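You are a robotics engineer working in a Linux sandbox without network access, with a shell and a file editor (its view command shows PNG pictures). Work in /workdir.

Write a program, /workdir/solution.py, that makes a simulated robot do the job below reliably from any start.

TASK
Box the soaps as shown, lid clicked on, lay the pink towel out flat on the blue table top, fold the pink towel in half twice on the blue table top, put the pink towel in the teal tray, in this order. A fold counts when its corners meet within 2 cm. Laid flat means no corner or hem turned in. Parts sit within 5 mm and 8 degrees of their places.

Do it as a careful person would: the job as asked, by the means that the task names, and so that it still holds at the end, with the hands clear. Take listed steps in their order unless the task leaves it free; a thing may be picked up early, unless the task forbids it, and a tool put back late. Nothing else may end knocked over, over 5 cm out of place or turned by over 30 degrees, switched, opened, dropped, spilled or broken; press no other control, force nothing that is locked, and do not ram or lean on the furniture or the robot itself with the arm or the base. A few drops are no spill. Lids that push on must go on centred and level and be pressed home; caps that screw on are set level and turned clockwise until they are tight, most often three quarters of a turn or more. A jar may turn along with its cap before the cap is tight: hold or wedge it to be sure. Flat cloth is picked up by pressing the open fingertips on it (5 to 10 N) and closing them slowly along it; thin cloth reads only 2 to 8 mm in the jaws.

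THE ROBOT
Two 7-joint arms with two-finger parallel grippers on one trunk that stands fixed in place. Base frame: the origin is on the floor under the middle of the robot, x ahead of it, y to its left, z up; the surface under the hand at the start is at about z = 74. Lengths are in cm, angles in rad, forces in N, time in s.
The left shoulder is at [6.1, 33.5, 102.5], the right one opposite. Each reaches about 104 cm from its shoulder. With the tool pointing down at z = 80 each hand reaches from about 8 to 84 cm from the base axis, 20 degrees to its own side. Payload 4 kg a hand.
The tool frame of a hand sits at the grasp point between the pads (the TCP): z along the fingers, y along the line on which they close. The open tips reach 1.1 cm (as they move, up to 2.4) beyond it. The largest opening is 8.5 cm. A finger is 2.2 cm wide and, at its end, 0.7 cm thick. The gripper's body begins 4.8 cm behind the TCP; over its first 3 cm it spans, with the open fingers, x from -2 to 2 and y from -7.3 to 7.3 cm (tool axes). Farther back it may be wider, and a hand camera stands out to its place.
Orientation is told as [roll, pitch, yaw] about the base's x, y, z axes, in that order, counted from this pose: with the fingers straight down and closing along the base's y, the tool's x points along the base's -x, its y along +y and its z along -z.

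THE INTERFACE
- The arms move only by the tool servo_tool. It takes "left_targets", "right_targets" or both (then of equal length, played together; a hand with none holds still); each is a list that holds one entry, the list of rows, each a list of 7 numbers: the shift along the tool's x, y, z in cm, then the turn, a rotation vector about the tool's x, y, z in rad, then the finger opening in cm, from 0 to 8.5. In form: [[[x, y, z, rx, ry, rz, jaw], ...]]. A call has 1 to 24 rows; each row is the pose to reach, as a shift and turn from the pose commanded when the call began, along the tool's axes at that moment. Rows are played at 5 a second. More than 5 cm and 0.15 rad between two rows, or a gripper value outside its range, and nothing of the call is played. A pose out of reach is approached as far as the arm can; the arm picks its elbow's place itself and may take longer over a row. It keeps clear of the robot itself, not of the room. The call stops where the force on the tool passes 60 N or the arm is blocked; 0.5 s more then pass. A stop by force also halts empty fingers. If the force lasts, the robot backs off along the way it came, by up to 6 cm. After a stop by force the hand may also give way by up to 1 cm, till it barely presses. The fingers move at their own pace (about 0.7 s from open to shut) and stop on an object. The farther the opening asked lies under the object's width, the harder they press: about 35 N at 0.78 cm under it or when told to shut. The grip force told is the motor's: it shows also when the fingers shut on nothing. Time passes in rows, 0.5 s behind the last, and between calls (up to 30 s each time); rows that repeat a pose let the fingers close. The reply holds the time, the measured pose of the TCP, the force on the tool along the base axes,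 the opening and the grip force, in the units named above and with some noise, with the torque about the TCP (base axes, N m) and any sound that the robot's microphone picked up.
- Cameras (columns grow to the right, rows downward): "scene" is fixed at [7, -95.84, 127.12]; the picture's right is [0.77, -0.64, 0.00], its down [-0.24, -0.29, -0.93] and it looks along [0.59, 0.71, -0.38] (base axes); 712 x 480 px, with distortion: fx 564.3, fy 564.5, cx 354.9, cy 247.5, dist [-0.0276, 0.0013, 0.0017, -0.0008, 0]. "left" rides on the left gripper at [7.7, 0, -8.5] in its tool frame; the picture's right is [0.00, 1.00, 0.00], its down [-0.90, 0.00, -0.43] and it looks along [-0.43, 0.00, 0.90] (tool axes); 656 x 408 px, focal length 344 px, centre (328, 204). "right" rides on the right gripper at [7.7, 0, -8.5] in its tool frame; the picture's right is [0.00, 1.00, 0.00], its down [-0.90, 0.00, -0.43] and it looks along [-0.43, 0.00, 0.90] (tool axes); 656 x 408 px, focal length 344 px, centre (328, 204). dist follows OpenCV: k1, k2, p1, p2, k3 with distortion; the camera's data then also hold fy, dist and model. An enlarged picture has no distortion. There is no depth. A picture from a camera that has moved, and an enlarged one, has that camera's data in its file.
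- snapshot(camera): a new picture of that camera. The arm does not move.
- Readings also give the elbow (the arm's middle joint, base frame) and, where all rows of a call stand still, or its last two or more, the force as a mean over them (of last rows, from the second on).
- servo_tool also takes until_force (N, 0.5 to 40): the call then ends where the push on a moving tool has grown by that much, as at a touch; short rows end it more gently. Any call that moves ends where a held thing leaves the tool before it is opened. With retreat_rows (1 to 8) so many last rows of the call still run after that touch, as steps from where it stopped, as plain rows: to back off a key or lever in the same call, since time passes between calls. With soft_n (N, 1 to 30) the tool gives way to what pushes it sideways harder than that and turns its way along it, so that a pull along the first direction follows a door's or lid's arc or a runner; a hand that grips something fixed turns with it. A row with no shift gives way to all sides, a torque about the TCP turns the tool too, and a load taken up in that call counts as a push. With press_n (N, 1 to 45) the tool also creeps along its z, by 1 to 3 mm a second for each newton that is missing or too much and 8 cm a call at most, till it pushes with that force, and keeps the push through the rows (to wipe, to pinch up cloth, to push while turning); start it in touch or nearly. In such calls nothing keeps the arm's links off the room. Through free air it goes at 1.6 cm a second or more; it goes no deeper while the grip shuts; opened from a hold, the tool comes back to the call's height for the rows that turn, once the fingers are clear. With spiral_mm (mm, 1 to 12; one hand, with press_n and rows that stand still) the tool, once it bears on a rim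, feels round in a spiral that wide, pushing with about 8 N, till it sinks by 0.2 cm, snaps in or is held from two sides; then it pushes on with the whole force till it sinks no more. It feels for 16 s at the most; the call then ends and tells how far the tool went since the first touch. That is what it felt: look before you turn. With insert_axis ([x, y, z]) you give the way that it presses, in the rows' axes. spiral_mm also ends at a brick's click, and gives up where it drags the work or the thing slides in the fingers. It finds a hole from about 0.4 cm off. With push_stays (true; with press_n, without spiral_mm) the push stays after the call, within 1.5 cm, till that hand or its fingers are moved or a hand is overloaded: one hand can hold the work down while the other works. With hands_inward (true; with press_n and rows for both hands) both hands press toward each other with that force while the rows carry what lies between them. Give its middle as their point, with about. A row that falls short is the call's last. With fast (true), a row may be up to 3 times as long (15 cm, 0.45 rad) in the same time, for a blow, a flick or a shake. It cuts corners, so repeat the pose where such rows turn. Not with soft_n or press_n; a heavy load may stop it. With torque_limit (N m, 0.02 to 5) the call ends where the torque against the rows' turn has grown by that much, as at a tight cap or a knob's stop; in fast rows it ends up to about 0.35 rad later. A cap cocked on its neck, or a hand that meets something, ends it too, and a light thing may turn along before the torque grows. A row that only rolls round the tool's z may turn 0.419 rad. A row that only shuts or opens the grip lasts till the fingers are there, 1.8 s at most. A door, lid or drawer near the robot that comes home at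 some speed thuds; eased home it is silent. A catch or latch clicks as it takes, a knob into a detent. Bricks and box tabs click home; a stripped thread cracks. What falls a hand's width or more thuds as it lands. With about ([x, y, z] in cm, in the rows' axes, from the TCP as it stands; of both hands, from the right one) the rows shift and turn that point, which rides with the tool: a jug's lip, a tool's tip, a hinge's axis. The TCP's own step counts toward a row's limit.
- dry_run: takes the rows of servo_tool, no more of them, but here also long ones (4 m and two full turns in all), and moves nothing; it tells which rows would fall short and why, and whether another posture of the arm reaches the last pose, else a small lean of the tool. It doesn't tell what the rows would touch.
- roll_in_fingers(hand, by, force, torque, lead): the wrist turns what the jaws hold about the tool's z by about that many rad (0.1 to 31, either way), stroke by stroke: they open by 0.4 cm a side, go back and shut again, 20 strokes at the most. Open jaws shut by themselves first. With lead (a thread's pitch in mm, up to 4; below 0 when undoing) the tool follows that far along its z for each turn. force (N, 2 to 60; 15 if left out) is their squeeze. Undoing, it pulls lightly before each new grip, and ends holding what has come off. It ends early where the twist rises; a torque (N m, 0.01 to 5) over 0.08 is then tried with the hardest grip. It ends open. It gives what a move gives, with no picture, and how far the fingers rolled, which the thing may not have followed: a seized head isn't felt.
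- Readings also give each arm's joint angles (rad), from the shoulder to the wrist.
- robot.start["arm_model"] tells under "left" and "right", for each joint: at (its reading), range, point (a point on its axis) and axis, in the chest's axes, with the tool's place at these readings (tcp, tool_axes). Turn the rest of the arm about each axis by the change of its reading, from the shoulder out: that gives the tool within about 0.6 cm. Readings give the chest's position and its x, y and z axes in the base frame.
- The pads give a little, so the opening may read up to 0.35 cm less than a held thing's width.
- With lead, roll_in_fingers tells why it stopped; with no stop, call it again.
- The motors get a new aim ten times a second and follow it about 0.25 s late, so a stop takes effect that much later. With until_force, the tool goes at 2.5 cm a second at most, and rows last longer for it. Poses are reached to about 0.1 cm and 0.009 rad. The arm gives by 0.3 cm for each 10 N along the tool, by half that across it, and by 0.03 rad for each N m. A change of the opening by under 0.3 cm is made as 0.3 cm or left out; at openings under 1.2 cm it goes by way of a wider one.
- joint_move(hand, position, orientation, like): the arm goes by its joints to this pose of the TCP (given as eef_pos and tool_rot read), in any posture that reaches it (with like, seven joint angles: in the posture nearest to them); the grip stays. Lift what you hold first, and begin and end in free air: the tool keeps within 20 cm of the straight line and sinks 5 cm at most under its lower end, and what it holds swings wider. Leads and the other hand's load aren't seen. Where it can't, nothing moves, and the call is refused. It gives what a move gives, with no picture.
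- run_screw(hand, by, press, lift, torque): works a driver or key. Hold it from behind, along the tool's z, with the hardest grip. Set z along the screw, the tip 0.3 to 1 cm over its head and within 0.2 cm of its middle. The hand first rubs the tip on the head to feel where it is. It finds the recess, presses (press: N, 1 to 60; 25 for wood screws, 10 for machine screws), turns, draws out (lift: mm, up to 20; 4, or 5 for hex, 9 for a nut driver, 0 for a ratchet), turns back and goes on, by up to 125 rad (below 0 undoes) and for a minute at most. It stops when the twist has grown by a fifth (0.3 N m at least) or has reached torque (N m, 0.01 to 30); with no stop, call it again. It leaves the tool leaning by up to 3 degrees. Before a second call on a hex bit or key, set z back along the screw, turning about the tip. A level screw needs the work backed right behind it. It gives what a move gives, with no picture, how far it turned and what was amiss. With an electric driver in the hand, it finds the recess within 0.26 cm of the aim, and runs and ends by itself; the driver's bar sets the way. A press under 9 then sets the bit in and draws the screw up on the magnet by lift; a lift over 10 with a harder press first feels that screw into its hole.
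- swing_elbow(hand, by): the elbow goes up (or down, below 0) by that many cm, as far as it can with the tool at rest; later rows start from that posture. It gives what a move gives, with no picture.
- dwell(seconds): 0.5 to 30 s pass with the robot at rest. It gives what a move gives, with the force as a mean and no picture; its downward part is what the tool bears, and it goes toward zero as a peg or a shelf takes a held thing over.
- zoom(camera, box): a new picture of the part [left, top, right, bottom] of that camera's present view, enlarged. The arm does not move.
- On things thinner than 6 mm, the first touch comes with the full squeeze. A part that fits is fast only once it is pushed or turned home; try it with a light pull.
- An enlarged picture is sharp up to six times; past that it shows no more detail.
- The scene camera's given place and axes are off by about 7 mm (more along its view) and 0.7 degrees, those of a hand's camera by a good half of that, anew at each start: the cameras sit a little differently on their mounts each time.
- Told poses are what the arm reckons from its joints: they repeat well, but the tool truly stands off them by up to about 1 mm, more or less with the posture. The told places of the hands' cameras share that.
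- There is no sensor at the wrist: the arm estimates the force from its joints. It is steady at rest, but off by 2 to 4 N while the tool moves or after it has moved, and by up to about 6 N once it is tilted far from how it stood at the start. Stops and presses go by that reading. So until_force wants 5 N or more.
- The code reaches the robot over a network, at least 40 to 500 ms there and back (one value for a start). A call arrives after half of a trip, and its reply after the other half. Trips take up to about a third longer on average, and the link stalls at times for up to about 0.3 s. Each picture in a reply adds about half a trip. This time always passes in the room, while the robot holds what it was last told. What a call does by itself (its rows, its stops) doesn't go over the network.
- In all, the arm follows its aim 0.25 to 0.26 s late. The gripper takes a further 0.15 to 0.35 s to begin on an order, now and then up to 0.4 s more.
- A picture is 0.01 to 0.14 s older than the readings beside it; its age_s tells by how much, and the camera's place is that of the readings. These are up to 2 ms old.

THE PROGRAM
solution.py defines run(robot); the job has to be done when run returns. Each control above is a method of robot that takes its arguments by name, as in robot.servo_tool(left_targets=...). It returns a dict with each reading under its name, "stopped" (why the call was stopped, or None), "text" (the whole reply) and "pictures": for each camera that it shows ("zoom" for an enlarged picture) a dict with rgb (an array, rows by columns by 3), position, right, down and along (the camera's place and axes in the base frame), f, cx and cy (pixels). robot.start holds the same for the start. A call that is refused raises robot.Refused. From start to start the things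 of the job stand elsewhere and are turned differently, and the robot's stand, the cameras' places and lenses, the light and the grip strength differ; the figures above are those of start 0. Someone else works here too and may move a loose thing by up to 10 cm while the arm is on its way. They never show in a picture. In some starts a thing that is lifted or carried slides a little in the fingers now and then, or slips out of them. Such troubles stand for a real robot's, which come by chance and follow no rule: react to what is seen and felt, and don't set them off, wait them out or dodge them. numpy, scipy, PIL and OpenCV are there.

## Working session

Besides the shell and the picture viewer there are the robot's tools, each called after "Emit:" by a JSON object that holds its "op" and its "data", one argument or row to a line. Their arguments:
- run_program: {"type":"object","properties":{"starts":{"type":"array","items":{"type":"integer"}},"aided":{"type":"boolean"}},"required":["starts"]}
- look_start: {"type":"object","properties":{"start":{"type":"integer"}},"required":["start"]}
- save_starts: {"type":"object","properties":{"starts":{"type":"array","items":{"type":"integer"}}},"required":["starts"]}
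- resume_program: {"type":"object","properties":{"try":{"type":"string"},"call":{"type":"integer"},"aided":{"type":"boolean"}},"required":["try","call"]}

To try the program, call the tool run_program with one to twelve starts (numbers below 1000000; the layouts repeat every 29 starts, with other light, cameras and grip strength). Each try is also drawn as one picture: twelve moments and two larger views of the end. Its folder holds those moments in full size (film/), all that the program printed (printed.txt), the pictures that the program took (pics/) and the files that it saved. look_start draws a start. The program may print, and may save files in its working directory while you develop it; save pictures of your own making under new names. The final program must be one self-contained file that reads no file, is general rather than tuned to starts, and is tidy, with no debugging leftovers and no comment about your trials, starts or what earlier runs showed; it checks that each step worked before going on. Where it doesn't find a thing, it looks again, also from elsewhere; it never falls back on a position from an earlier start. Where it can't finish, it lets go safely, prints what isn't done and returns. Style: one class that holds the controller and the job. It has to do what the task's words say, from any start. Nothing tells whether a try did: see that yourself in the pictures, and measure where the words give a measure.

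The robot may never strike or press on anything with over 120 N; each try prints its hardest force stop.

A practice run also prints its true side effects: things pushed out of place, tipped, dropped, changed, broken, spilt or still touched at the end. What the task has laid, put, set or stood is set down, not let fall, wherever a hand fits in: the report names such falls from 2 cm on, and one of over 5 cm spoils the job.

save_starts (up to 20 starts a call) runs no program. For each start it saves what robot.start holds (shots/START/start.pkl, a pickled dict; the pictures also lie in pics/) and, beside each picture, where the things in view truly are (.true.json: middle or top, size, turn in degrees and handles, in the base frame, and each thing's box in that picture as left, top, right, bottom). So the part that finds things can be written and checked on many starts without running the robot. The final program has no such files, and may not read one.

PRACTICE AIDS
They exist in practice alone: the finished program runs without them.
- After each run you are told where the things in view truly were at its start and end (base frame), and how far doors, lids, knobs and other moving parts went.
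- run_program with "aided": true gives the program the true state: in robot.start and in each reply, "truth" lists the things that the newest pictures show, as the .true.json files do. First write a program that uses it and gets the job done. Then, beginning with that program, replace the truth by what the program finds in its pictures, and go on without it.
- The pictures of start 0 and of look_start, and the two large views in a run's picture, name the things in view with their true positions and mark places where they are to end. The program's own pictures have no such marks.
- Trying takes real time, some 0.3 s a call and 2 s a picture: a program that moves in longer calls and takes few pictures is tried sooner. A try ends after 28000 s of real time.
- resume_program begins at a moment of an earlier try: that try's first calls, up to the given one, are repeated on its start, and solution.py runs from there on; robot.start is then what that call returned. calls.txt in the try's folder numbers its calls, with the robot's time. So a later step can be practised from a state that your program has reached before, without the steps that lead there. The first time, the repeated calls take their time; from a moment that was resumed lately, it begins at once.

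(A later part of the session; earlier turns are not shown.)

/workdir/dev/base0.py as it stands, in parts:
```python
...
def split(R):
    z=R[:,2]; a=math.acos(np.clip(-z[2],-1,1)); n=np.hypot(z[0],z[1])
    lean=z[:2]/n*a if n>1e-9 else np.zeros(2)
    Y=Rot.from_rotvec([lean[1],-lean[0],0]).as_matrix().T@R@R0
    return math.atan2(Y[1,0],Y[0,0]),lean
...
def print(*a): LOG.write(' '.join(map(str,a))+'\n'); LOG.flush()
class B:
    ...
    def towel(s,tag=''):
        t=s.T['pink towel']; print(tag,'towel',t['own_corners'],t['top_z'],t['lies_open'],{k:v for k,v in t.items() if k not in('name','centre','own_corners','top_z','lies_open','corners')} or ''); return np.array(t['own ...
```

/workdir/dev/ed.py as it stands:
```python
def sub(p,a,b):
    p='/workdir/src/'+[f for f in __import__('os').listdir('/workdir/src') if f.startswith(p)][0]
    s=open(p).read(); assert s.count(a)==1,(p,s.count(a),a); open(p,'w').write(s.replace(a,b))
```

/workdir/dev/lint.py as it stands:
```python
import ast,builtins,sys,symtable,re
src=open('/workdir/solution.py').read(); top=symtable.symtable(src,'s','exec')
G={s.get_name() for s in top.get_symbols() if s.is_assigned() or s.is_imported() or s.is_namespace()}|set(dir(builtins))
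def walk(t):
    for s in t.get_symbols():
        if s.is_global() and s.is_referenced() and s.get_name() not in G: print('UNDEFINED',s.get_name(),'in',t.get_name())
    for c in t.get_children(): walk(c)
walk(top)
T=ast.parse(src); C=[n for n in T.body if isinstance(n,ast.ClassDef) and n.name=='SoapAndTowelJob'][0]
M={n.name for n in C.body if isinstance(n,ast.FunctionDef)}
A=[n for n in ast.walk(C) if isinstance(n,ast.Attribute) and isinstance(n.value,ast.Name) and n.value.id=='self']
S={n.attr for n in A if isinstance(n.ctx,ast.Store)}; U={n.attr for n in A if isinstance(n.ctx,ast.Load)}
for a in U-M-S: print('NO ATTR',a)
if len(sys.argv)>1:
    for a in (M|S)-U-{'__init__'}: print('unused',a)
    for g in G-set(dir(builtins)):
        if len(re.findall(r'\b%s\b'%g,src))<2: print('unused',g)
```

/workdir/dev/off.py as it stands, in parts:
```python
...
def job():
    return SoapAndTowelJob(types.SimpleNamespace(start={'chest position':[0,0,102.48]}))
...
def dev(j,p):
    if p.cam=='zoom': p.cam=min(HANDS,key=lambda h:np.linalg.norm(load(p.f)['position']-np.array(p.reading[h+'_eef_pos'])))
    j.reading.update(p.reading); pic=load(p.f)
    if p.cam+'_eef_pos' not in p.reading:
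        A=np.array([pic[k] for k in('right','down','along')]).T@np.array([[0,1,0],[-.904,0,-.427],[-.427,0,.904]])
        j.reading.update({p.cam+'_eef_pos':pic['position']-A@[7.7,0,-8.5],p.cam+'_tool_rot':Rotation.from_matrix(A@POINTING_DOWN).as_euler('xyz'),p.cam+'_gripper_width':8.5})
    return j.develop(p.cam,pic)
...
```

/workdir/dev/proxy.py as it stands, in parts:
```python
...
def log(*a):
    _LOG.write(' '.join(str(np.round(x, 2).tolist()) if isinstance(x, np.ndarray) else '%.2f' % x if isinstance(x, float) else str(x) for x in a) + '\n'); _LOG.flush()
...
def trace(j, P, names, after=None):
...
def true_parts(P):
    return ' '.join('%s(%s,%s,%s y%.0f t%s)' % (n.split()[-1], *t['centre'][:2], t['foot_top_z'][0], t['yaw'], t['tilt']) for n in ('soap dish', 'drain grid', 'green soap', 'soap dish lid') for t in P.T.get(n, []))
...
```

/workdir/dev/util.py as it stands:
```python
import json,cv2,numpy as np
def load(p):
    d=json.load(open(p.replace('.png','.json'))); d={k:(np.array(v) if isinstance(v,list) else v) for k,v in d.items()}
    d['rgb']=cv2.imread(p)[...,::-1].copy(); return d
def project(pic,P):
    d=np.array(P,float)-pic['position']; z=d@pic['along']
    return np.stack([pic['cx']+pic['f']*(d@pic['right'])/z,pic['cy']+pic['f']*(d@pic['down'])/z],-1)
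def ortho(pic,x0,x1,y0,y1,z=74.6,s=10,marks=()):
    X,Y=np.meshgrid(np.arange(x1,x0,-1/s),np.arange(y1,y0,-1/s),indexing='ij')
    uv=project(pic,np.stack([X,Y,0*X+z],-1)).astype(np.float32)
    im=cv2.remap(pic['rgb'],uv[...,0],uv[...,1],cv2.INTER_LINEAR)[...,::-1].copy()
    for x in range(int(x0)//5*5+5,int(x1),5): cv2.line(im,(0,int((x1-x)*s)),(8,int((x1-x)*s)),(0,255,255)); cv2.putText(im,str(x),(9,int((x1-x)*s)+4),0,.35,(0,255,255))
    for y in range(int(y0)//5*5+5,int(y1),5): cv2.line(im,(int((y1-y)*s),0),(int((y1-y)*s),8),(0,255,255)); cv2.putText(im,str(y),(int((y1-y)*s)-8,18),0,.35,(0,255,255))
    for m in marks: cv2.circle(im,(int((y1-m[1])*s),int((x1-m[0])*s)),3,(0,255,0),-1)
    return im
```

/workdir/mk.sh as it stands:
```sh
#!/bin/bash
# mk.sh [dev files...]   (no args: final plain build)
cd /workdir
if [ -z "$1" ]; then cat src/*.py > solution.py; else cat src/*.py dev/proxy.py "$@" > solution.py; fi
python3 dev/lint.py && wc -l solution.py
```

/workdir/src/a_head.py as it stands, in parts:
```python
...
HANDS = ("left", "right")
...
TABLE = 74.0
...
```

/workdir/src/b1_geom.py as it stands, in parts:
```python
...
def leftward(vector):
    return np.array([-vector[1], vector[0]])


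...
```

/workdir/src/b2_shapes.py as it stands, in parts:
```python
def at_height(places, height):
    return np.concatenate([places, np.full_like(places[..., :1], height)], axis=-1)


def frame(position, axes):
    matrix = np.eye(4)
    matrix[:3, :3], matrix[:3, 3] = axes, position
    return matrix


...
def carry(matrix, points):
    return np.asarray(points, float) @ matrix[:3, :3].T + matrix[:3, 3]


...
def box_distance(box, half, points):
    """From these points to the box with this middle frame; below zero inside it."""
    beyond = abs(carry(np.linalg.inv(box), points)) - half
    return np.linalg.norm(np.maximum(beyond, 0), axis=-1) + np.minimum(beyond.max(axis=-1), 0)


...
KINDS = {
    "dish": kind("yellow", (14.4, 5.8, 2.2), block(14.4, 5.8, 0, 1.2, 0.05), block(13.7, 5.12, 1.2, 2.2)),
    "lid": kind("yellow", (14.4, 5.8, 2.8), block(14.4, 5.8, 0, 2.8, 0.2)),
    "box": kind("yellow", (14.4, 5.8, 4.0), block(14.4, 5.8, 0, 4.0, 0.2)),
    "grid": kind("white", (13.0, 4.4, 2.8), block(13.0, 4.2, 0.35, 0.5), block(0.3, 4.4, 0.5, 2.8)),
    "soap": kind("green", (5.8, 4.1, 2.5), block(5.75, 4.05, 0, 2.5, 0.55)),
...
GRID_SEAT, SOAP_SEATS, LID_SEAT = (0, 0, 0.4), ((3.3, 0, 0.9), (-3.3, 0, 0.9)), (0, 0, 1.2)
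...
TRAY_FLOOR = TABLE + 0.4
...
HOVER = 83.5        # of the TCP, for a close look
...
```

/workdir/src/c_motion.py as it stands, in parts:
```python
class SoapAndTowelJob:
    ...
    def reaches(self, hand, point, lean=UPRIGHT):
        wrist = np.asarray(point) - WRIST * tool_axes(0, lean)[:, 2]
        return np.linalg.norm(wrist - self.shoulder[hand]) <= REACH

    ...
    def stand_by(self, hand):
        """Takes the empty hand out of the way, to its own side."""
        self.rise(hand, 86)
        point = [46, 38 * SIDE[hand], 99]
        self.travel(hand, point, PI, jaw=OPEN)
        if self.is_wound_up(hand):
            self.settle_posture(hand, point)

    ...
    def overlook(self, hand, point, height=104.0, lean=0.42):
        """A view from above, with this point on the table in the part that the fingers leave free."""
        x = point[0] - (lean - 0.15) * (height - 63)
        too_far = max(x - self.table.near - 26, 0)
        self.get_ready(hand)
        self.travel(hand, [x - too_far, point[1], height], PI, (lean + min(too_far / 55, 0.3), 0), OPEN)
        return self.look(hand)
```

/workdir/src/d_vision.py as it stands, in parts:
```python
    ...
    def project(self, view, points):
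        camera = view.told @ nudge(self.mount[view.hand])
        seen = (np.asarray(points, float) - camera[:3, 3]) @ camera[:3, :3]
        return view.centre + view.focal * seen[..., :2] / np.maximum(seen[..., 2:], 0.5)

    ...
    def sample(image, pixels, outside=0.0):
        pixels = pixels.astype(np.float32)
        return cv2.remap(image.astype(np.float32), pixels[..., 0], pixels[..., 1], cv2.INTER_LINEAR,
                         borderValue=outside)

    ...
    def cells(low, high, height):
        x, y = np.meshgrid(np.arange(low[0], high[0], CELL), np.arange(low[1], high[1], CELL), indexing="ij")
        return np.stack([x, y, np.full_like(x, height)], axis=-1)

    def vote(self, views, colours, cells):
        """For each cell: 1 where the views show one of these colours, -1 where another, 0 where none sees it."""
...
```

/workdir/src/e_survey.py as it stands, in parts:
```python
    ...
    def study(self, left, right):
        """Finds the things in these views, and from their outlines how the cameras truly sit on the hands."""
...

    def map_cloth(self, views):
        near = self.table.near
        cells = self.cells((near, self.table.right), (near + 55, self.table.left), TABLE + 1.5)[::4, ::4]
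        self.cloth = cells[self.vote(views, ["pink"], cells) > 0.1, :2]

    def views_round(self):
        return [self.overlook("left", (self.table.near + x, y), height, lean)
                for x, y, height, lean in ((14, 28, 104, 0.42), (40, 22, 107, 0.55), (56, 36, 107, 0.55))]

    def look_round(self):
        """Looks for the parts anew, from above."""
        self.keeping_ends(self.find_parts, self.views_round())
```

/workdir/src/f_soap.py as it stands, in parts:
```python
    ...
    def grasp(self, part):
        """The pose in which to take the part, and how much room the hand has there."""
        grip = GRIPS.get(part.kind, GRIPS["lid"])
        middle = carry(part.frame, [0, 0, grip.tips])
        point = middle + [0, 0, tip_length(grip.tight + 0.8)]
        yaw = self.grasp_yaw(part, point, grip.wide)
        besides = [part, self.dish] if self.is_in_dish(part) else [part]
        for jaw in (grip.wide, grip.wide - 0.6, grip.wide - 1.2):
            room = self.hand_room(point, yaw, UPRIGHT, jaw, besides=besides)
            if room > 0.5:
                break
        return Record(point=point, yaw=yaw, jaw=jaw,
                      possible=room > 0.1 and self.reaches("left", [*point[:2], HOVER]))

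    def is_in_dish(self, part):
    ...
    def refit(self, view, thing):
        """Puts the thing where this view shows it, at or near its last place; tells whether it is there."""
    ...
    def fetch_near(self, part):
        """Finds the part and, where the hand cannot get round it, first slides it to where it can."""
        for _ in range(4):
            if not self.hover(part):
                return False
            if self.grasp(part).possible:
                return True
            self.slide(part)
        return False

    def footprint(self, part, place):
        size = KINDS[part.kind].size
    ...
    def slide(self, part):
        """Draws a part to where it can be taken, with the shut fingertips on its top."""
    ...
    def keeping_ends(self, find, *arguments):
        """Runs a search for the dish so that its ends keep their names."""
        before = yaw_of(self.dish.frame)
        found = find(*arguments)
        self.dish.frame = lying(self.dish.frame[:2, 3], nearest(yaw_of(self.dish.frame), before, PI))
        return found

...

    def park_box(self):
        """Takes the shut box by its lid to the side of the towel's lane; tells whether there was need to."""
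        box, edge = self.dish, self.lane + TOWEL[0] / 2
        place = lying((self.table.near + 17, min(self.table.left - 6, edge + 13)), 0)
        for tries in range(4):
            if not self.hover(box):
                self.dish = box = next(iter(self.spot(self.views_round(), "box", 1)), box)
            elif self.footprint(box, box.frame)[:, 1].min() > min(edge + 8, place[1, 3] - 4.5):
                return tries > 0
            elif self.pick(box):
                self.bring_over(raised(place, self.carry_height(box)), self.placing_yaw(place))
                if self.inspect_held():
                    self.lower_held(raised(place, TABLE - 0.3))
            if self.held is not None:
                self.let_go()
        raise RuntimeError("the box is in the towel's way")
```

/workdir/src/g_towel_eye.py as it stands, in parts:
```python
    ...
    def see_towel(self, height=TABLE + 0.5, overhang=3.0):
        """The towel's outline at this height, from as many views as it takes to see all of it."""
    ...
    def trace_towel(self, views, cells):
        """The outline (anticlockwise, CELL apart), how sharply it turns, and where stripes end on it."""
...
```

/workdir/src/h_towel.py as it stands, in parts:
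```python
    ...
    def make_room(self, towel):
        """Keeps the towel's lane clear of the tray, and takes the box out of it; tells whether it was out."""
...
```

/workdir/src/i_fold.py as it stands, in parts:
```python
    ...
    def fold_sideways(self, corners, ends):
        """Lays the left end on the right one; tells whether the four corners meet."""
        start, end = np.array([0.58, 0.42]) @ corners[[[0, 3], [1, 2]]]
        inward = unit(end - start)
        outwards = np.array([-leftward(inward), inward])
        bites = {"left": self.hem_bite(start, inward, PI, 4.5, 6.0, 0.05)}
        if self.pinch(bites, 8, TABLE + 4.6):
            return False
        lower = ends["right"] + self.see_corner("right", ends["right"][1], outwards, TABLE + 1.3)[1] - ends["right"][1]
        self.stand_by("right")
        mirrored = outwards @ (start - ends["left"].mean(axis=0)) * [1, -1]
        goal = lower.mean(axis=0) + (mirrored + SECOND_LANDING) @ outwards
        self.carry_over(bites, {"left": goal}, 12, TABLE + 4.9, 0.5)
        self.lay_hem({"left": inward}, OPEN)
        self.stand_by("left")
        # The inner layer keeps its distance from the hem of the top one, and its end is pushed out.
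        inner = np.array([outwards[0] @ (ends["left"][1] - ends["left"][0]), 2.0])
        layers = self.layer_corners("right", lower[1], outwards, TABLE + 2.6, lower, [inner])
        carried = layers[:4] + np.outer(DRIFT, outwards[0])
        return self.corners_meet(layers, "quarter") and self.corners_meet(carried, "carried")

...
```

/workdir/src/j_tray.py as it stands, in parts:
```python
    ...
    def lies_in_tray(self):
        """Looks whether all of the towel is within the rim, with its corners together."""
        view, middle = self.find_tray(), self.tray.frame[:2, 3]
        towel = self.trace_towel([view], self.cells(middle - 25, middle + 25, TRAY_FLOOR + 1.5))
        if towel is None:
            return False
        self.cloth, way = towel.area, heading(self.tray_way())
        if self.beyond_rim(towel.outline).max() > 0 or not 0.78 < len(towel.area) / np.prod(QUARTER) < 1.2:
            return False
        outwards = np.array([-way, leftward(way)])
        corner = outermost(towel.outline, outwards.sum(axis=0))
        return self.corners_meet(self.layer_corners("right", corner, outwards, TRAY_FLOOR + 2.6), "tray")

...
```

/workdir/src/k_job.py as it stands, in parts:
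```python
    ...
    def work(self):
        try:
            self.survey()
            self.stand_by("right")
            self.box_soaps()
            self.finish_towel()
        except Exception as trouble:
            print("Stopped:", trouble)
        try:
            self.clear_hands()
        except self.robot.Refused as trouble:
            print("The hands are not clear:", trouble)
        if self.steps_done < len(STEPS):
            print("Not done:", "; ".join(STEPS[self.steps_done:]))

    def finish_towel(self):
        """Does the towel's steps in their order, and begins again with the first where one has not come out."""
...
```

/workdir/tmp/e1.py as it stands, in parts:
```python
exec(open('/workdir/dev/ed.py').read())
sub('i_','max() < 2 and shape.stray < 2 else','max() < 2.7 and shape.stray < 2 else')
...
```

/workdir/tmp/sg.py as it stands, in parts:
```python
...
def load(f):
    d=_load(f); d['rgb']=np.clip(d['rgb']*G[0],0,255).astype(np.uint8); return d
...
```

View /workdir/tmp/m.png

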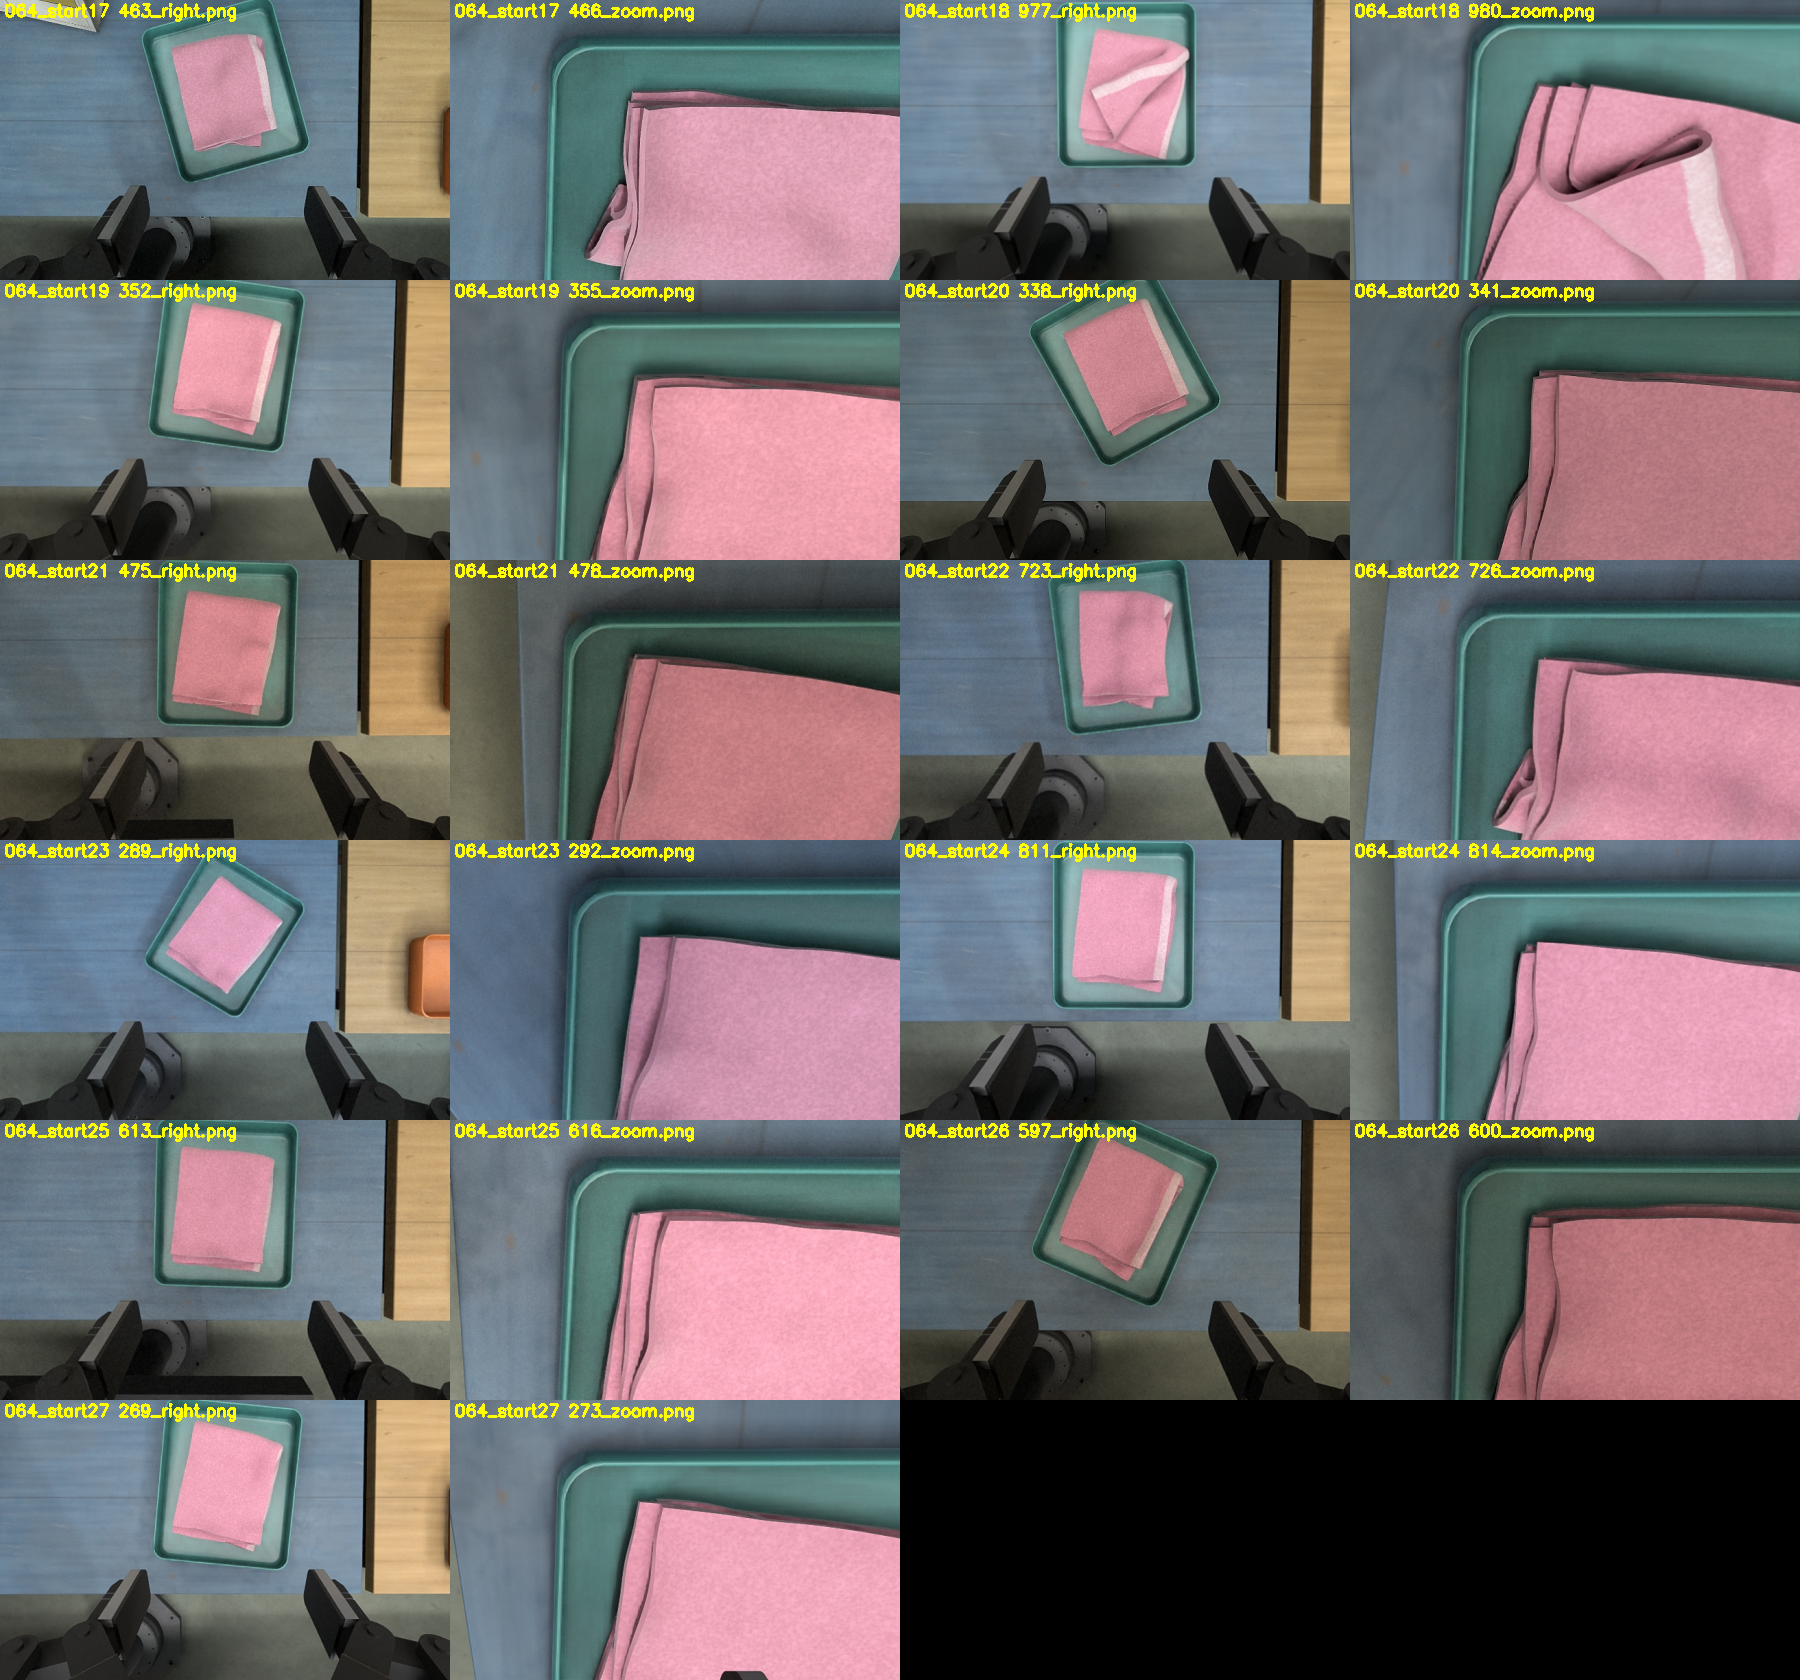

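```bash
cd /workdir; ls -d runs/*_start* | sed 's/runs\///' | awk -F_start '{printf "%s:%s ", $1, $2}' | tail -c 2500; echo; ls shots | tr '\n' ' '; cat > tmp/clo.py <<'E'
exec(open('/workdir/dev/off.py').read())
import sys
def num(f): return int(f.split('/')[-1].split('_')[0])
def surv(D):
    F=sorted([f for f in glob.glob(D+'/pics/*.png') if num(f)>0 and 'scene' not in f],key=num)[:8]
    j=job(); V={h:[] for h in HANDS}
    for f in F:
        h='left' if 'left' in f.split('/')[-1] else 'right'
        j.reading={}; V[h].append(dev(j,Record(f=f,cam=h,reading={})))
    j.study(V['left'],V['right']); return j,V
if __name__=='__main__':
  seen=set()
  for D in sorted(glob.glob('/workdir/runs/0[456]*_start*'),reverse=True):
    n=int(D.split('start')[-1]); 
    if n%29 in seen or n%2!=int(sys.argv[1]) and False: continue
    F=sorted([f for f in glob.glob(D+'/pics/*.png') if num(f)>0],key=num)
    if len(F)<9 or num(F[7])>26: continue
    seen.add(n%29)
    if (n%29)%2!=int(sys.argv[1]): continue
    try: j,V=surv(D)
    except Exception as e: print(D,e); continue
    out=[]
    for t in [j.dish]+j.loose:
        s=KINDS[t.kind].size
        out.append('%s %.1f m%.2f'%(t.kind,box_distance(t.frame,s/2+[0,0,5],at_height(j.cloth,TABLE)).min(),t.match))
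    print(n%29,D[-12:],' | '.join(out),flush=True)
E
(python3 tmp/clo.py 0 > tmp/c0.txt 2>&1 &) ; timeout 550 python3 tmp/clo.py 1 > tmp/c1.txt 2>&1; sleep 5; cat tmp/c0.txt tmp/c1.txt | sort -n
```

```text
001:0 003:0 004:0 005:3 005:6 006:2 006:5 006:6 006:7 007:6 008:6 009:35 009:6 009:64 009:93 010:122 010:151 010:180 010:209 010:35 010:6 010:64 010:93 011:93 012:93 013:93 014:93 015:93 016:93 017:93 018:0 018:1 018:2 018:3 019:0 019:4 020:0 021:1 021:2 021:3 021:4 022:1 022:2 022:3 022:4 023:1 023:2 023:3 023:4 024:1 025:1 026:35 026:6 026:64 026:93 027:2 028:2 029:2 030:2 031:0 031:5 031:6 031:7 032:35 032:6 032:64 032:93 033:10 033:11 033:8 033:9 034:0 034:29 034:58 034:87 035:0 035:29 035:58 036:0 036:12 036:13 036:9 037:12 038:12 039:10 039:14 039:15 039:3 040:1 040:2 040:3 040:4 041:1 041:3 041:4 041:5 042:5 043:5 044:5 045:10 045:15 045:3 045:9 046:4 046:5 046:6 046:7 047:6 048:6 049:11 049:13 049:14 049:8 050:0 050:1 050:2 050:3 051:2 052:2 053:0 053:10 053:12 053:4 053:5 053:6 053:7 053:9 054:11 054:12 054:13 054:14 054:15 054:30 054:31 054:4 054:5 054:6 054:7 054:8 055:13 055:15 055:30 055:58 055:60 055:61 055:63 055:65 055:66 055:67 055:68 055:70 056:60 057:61 058:101 058:87 058:88 058:89 058:90 058:91 058:92 058:93 058:94 058:96 058:97 058:98 059:120 059:121 059:122 059:123 059:124 059:125 059:126 059:127 059:128 059:129 059:130 059:131 060:145 060:146 060:147 060:148 060:149 060:150 060:152 060:154 060:155 060:176 060:178 060:181 061:181 062:181 063:181 064:16 064:17 064:18 064:19 064:20 064:21 064:22 064:23 064:24 064:25 064:26 064:27 065:16 066:24 
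0 1 10 11 12 13 14 15 2 3 4 5 6 7 8 9 0 060_start145 dish 6.1 m1.00 | grid 7.3 m0.98 | soap 28.9 m0.98 | soap 35.5 m1.00 | lid 19.1 m0.97
1 060_start146 dish 13.0 m1.00 | grid 16.4 m0.98 | soap 12.8 m1.00 | soap 35.6 m1.00 | lid 34.0 m1.00
2 060_start176 dish 6.7 m1.00 | grid 37.4 m0.95 | soap 22.4 m0.99 | soap 11.3 m1.00 | lid 16.3 m0.99
3 060_start148 dish 26.6 m1.00 | grid 8.2 m0.99 | soap 4.1 m1.00 | soap 27.4 m1.00 | lid 15.9 m1.00
4 060_start178 dish 27.0 m0.99 | grid 20.2 m0.99 | soap 11.2 m1.00 | soap 0.9 m0.97 | lid 26.6 m0.94
5 060_start150 dish 26.7 m1.00 | grid 10.1 m0.98 | soap 23.0 m0.99 | soap 14.1 m0.99 | lid 18.5 m0.91
6 059_start122 dish 11.4 m0.95 | grid 13.7 m0.97 | soap 29.6 m0.99 | soap 22.0 m1.00 | lid 20.6 m0.91
7 060_start181 dish 16.7 m0.97 | grid 8.3 m0.91 | soap 4.1 m1.00 | soap 28.1 m0.99 | lid 28.7 m0.98
8 059_start124 dish 1.3 m0.99 | grid 10.5 m0.96 | soap 20.2 m0.96 | soap 31.5 m0.96 | lid 18.1 m1.00
9 060_start154 dish 23.3 m0.98 | grid 36.5 m0.99 | soap 13.9 m0.96 | soap 6.5 m0.96 | lid 16.9 m0.99
10 060_start155 dish 6.5 m0.99 | grid 23.8 m0.98 | soap 39.1 m0.99 | soap 14.7 m1.00 | lid 24.6 m0.99
11 059_start127 dish 10.0 m0.99 | grid 24.7 m0.98 | soap 36.3 m0.92 | soap 1.1 m0.98 | lid 25.3 m1.00
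12 059_start128 dish 12.4 m0.99 | grid 10.6 m0.97 | soap 6.3 m1.00 | soap 30.6 m1.00 | lid 22.0 m0.98
13 059_start129 dish 12.7 m0.99 | grid 18.6 m0.99 | soap 10.7 m0.98 | soap 40.9 m0.98 | lid 16.2 m0.96
14 059_start130 dish 11.6 m1.00 | grid 22.7 m1.00 | soap 30.0 m1.00 | soap 0.6 m0.99 | lid 21.7 m0.96
15 059_start131 dish 8.5 m0.99 | grid 24.5 m0.98 | soap 8.8 m1.00 | soap 39.8 m1.00 | lid 22.0 m0.88
16 /064_start16 dish -1.3 m0.81 | grid 5.6 m0.99 | soap 10.4 m0.98 | soap 22.3 m0.97 | lid 12.9 m0.97
17 /064_start17 dish 22.8 m1.00 | grid 9.3 m0.99 | soap 24.8 m1.00 | soap 32.8 m1.00 | lid 25.7 m0.96
18 /064_start18 dish 7.7 m1.00 | grid 18.1 m0.99 | soap 5.6 m0.99 | soap 26.2 m1.00 | lid 21.3 m0.98
19 /064_start19 dish 31.7 m0.99 | grid 9.8 m1.00 | soap 23.7 m1.00 | soap 30.3 m1.00 | lid 14.7 m1.00
20 /064_start20 dish 12.4 m1.00 | grid 33.8 m0.98 | soap 15.0 m1.00 | soap 19.1 m0.97 | lid 12.6 m0.97
21 /064_start21 dish 7.3 m0.99 | grid 15.8 m0.96 | soap 29.2 m0.92 | soap 6.1 m0.98 | lid 6.5 m0.98
22 /064_start22 dish 14.5 m0.99 | grid 17.2 m0.97 | soap 11.0 m0.98 | soap 31.3 m0.98
23 /064_start23 dish 21.1 m0.99 | grid 18.2 m0.98 | soap 7.0 m0.99 | soap 7.7 m1.00 | lid 24.6 m0.99
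24 /064_start24 dish -1.5 m0.89 | grid 12.4 m0.98 | soap 7.6 m0.97 | soap 31.1 m0.99 | lid 20.7 m1.00
25 /064_start25 dish 0.1 m0.98 | grid 21.6 m0.98 | soap 7.2 m1.00 | soap 14.0 m1.00 | lid 25.4 m0.99
26 /064_start26 dish 3.8 m0.97 | grid 23.8 m0.99 | soap 32.4 m1.00 | soap 18.6 m1.00 | lid 14.4 m1.00
27 /064_start27 dish 18.0 m1.00 | grid 2.8 m0.98 | soap 26.0 m1.00 | soap 10.0 m1.00 | lid 3.0 m0.87
```

```bash
cd /workdir; cat > tmp/smooth.py <<'E'
exec(open('/workdir/tmp/clo.py').read().split("if __name__")[0])
R=[]
for D in sorted(glob.glob('/workdir/runs/05[5-9]_start*')+glob.glob('/workdir/runs/06[04]_start*'))[int(sys.argv[1])::2]:
    F=sorted([f for f in glob.glob(D+'/pics/*.png') if num(f)>0 and 'scene' not in f],key=num)
    j=job(); j.reading={}
    try: dev(j,Record(f=[f for f in F if 'right' in f.split('/')[-1]][0],cam='right',reading={}))
    except Exception: continue
    j.steps_done=3
    for a,b,c in zip(F,F[1:],F[2:]):
        if a.endswith('right.png') and b.endswith('right.png') and c.endswith('zoom.png') and load(a)['position'][2]>110:
            j.reading={}; v=dev(j,Record(f=a,cam='right',reading={})); m=v.told[:2,3]+[5,0]
            tw=j.trace_towel([v],j.cells(m-25,m+25,TRAY_FLOOR+1.5))
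            if tw is None: continue
            inner=tw.area[KDTree(tw.outline).query(tw.area)[0]>4]
            px=j.project(v,at_height(inner[None],TRAY_FLOOR+2.6))
            red=j.sample(np.log(v.rgb[...,0]/v.rgb[...,1]),px)[0]; light=np.log(j.sample(v.rgb[...,1],px))[0]
            print('%.2f %.2f'%(np.ptp(light),red.min()/np.median(red)),a,flush=True)
E
(python3 tmp/smooth.py 0 > tmp/c0.txt 2>&1 &) ; timeout 550 python3 tmp/smooth.py 1 > tmp/c1.txt 2>&1; sleep 5; cat tmp/c0.txt tmp/c1.txt | sort -n | sed 's/.workdir.runs.//' | awk '{printf "%s | ", $0} NR%3==0{print ""}'; python3 -c "
from scipy.spatial import KDTree; import numpy as np
print(KDTree(np.zeros((0,2))).query(np.zeros((2,3,2)))[0])"
```

```text
0.09 0.96 064_start23/pics/289_right.png | 0.09 0.97 055_start70/pics/501_right.png | 0.09 0.97 059_start130/pics/505_right.png | 
0.09 0.97 060_start152/pics/723_right.png | 0.09 0.98 058_start97/pics/581_right.png | 0.10 0.86 059_start131/pics/472_right.png | 
0.10 0.94 064_start27/pics/269_right.png | 0.10 0.96 058_start89/pics/458_right.png | 0.10 0.97 055_start61/pics/404_right.png | 
0.10 0.97 058_start91/pics/725_right.png | 0.10 0.97 058_start93/pics/632_right.png | 0.10 0.97 058_start96/pics/765_right.png | 
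0.11 0.94 059_start120/pics/830_right.png | 0.11 0.95 055_start63/pics/500_right.png | 0.11 0.97 060_start176/pics/490_right.png | 
0.12 0.93 060_start181/pics/358_right.png | 0.12 0.93 064_start25/pics/613_right.png | 0.12 0.95 064_start24/pics/811_right.png | 
0.12 0.96 059_start126/pics/447_right.png | 0.12 0.96 060_start154/pics/499_right.png | 0.12 0.97 055_start15/pics/870_right.png | 
0.13 0.92 055_start65/pics/321_right.png | 0.13 0.92 059_start122/pics/2510_right.png | 0.13 0.94 060_start146/pics/561_right.png | 
0.13 0.94 064_start26/pics/597_right.png | 0.13 0.96 058_start101/pics/638_right.png | 0.13 0.96 058_start90/pics/459_right.png | 
0.13 0.97 064_start19/pics/352_right.png | 0.14 0.91 060_start145/pics/537_right.png | 0.14 0.92 064_start17/pics/255_right.png | 
0.14 0.93 064_start21/pics/475_right.png | 0.14 0.94 055_start60/pics/281_right.png | 0.14 0.94 059_start128/pics/656_right.png | 
0.14 0.97 058_start92/pics/802_right.png | 0.14 0.97 059_start121/pics/758_right.png | 0.14 0.97 060_start150/pics/502_right.png | 
0.15 0.94 059_start123/pics/521_right.png | 0.15 0.94 064_start20/pics/338_right.png | 0.15 0.94 064_start25/pics/403_right.png | 
0.15 0.95 059_start123/pics/939_right.png | 0.16 0.93 059_start123/pics/335_right.png | 0.16 0.94 058_start87/pics/695_right.png | 
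0.16 0.95 055_start30/pics/361_right.png | 0.16 0.95 055_start68/pics/276_right.png | 0.17 0.87 060_start145/pics/317_right.png | 
0.17 0.94 064_start17/pics/463_right.png | 0.17 0.95 059_start124/pics/510_right.png | 0.17 0.95 059_start129/pics/434_right.png | 
0.17 0.96 060_start155/pics/274_right.png | 0.17 0.97 060_start178/pics/396_right.png | 0.18 0.94 055_start58/pics/483_right.png | 
0.18 0.95 059_start125/pics/314_right.png | 0.19 0.95 060_start149/pics/277_right.png | 0.19 0.96 055_start66/pics/471_right.png | 
0.19 0.97 060_start176/pics/323_right.png | 0.20 0.91 058_start87/pics/380_right.png | 0.22 0.94 060_start154/pics/282_right.png | 
0.23 0.93 055_start13/pics/499_right.png | 0.23 0.94 060_start147/pics/437_right.png | 0.23 0.96 060_start152/pics/330_right.png | 
0.24 0.95 059_start127/pics/314_right.png | 0.26 0.92 064_start22/pics/560_right.png | 0.26 0.93 060_start149/pics/508_right.png | 
0.28 0.94 058_start88/pics/496_right.png | 0.29 0.91 064_start22/pics/723_right.png | 0.29 0.92 064_start22/pics/337_right.png | 
0.29 0.93 058_start91/pics/264_right.png | 0.32 0.91 059_start120/pics/519_right.png | 0.34 0.94 060_start150/pics/275_right.png | 
0.37 0.94 060_start148/pics/391_right.png | 0.45 0.91 060_start146/pics/336_right.png | 0.68 0.38 059_start121/pics/275_right.png | 
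0.72 0.28 064_start18/pics/977_right.png | [[inf inf inf]
 [inf inf inf]]
```

```bash
cd /workdir; python3 - <<'E'
import cv2,numpy as np
L='058_start91/pics/264 059_start120/pics/519 060_start150/pics/275 060_start148/pics/391 060_start146/pics/336 059_start121/pics/275'.split()
ims=[cv2.imread('runs/%s_right.png'%l)[:300,130:530] for l in L]
cv2.imwrite('tmp/m.png',np.vstack([np.hstack(ims[:3]),np.hstack(ims[3:])]))
E
cat dev/ed.py; cat dev/run_soap.py | head -30; cat dev/h_one.py; cat res.sh
```

```text
def sub(p,a,b):
    p='/workdir/src/'+[f for f in __import__('os').listdir('/workdir/src') if f.startswith(p)][0]
    s=open(p).read(); assert s.count(a)==1,(p,s.count(a),a); open(p,'w').write(s.replace(a,b))
def dump(j,P,name):
    _pk.dump({k:v for k,v in vars(j).items() if k not in('robot','view') and not callable(v)},open(name+'.pkl','wb')); log('DUMP',name,'call',P.n)
def run(robot):
    import traceback
    t0=_time.time(); P=Proxy(robot); j=SoapAndTowelJob(P)
    def after(n):
        if n in('sits','close_lid','park_box','seat_held'): return '\n      TRUE '+true_parts(P)
        if n in('inspect_held','pick') and j.held: return _fmt(j.held)+' grip %s seen %s w %s'%(np.round(j.grip[:3,3],2),np.round(j.grip_seen[:3,3],2),j.width('left'))
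        if n in('settle_posture',): return np.round(j.reading['left_joint angles'],1).tolist()+np.round(j.reading['right_joint angles'],1).tolist()
        if n in('lower_held',): return 'z %.2f F %s'%(j.position('left')[2],j.reading['left_force'])
    trace(j,P,'settle_posture survey install pick slide refit insert inspect_held lower_held seat_held sits close_lid look_round put_aside park_box'.split(),after)
    try:
        j.survey(); log(j.mount['left'],j.loose and _fmt(j.loose),j.lane,_fmt(j.table),j.leaflet[:2,3],yaw_of(j.leaflet)); j.stand_by('right'); j.box_soaps(); j.park_box()
        dump(j,P,'boxed')
        c=j.cloth.mean(0)
        j.overlook('left',c,100); log(true_towel(P)); j.overlook('left',c,92,0.75)
    except Exception: log(traceback.format_exc()); print(traceback.format_exc()[-200:])
    log('END',P.t,_time.time()-t0)
ATTEMPTS=3
#!/bin/bash
for d in /workdir/runs/$1*; do echo "== ${d##*/} $(grep -c lay_out $d/log.txt) lays, $(grep -c 'slide ' $d/log.txt) slides, $(grep -c look_round $d/log.txt) looks, $(grep -c 'pinch  -> \[[lr]' $d/log.txt) misses"; grep -h "^FLAT\|^  area\|^HALF\|^QUARTER\|^UNF\|^FINAL\|Error\|^END\|${2:-zzzz}" $d/log.txt | sed 's/, /,/g' | cut -c1-${W:-160}; done
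```

View /workdir/tmp/m.png

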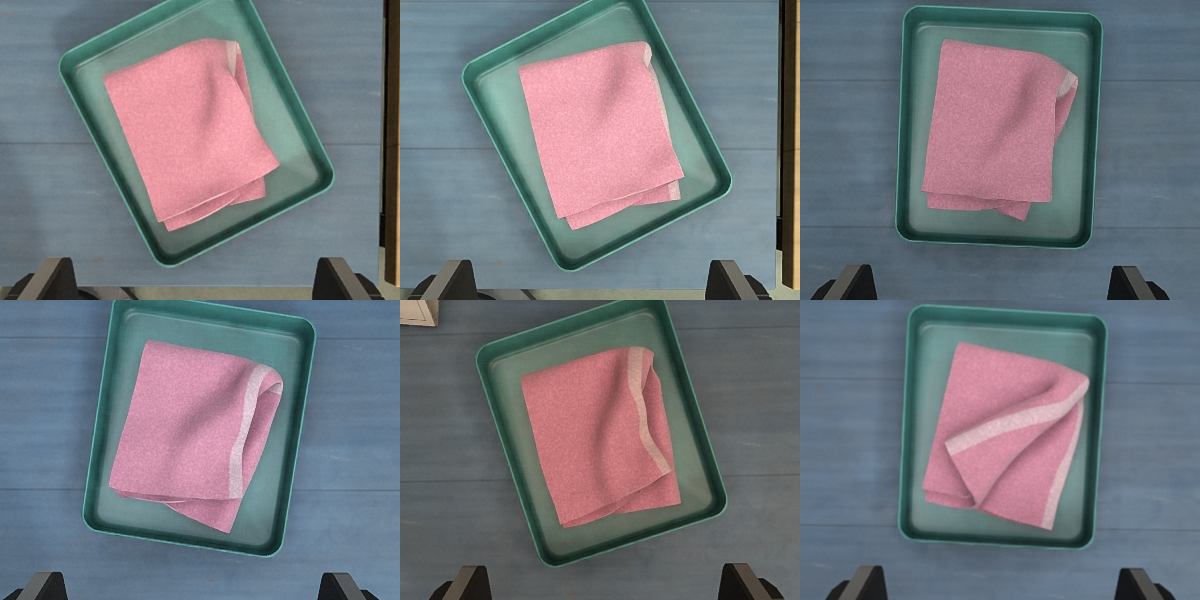

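```bash
cd /workdir; python3 - <<'E'
exec(open('/workdir/dev/ed.py').read())
sub('e_','''    def map_cloth(self, views):
        near = self.table.near
        cells = self.cells((near, self.table.right), (near + 55, self.table.left), TABLE + 1.5)[::4, ::4]
        self.cloth = cells[self.vote(views, ["pink"], cells) > 0.1, :2]
''','''    def map_cloth(self, views):
        """Notes where the towel lies; what these views do not show stays as it was noted."""
        near = self.table.near
        cells = self.cells((near, self.table.right), (near + 55, self.table.left), TABLE + 1.5)[::4, ::4]
        votes, noted = self.vote(views, ["pink"], cells), KDTree(self.cloth).query(cells[..., :2])[0] < 0.5
        self.cloth = cells[(votes > 0.1) | noted & (votes == 0), :2]
''')
sub('e_','''        """Looks for the parts anew, from above."""
        self.keeping_ends(self.find_parts, self.views_round())
''','''        """Looks for the parts and the towel anew, from above."""
        views = self.views_round()
        self.keeping_ends(self.find_parts, views)
        self.map_cloth(views)
''')
sub('f_','''        """The pose in which to take the part, and how much room the hand has there."""''','''        """The pose in which to take the part, and whether the hand can work there."""''')
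sub('f_','''        return Record(point=point, yaw=yaw, jaw=jaw,
                      possible=room > 0.1 and self.reaches("left", [*point[:2], HOVER]))
''','''        possible = room > 0.1 and self.reaches("left", [*point[:2], HOVER]) and not self.may_catch_cloth(part)
        return Record(point=point, yaw=yaw, jaw=jaw, possible=possible)

    def may_catch_cloth(self, part):
        """Whether this is the open dish with the towel over it or close by, where the lid would shut cloth in."""
        gaps = box_distance(part.frame, KINDS[part.kind].size / 2, at_height(self.cloth, TABLE))
        return part.kind == "dish" and gaps.min(initial=9) < 1.5
''')
sub('f_','''        """Finds the part and, where the hand cannot get round it, first slides it to where it can."""''','''        """Finds the part and, where the hand cannot work at it, first slides it to where it can."""''')
sub('f_','''            self.slide(part)
        return False
''','''            self.slide(part)
            self.map_cloth([self.overlook("left", part.frame[:2, 3])])
        return False
''')
sub('f_','''    def park_box(self):''','''    def check_box(self):
        """Makes sure that the box is still shut, so that no soap shows."""
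        view = self.overlook("left", self.dish.frame[:2, 3])
        self.refit(view, self.dish)
        if self.vote([view], ["green"], carry(self.dish.frame, [SOAP_SEATS]) + [0, 0, 2.5]).min() > 0:
            self.steps_done = 0
            raise RuntimeError("the lid has come off the box")

    def park_box(self):''')
sub('k_','''            self.finish_towel()
''','''            self.finish_towel()
            self.check_box()
''')
sub('j_','''        """Looks whether all of the towel is within the rim, with its corners together."""''','''        """Looks whether all of the towel is within the rim, with its top smooth and its corners together."""''')
sub('j_','''            return False
        outwards = np.array([-way, leftward(way)])
''','''            return False
        top = at_height(towel.area[None, KDTree(towel.outline).query(towel.area)[0] > 4], TRAY_FLOOR + 2.6)
        if np.ptp(np.log(self.sample(view.rgb[..., 1], self.project(view, top), 1.0))) > 0.35:
            return False
        outwards = np.array([-way, leftward(way)])
''')
E
cat > dev/h_box.py <<'E'
def HOOK(j,P,S):
    def after(n): return ('TRUE '+true_parts(P)) if n in('sits','close_lid','slide') else 'gap %.1f'%box_distance(j.dish.frame,KINDS['dish'].size/2,at_height(j.cloth,TABLE)).min(initial=99) if n=='map_cloth' else ''
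    trace(j,P,'sits close_lid map_cloth pick insert put_aside check_box plan_slide'.split(),after)
    def ft():
        j.steps_done=1; j.stand_by('right'); j.make_room(j.see_towel()); j.see_towel(); log('TRUE',true_parts(P)); j.steps_done=4
    j.finish_towel=ft
E
./mk.sh dev/full.py dev/h_box.py
```

```text
1923 solution.py
```

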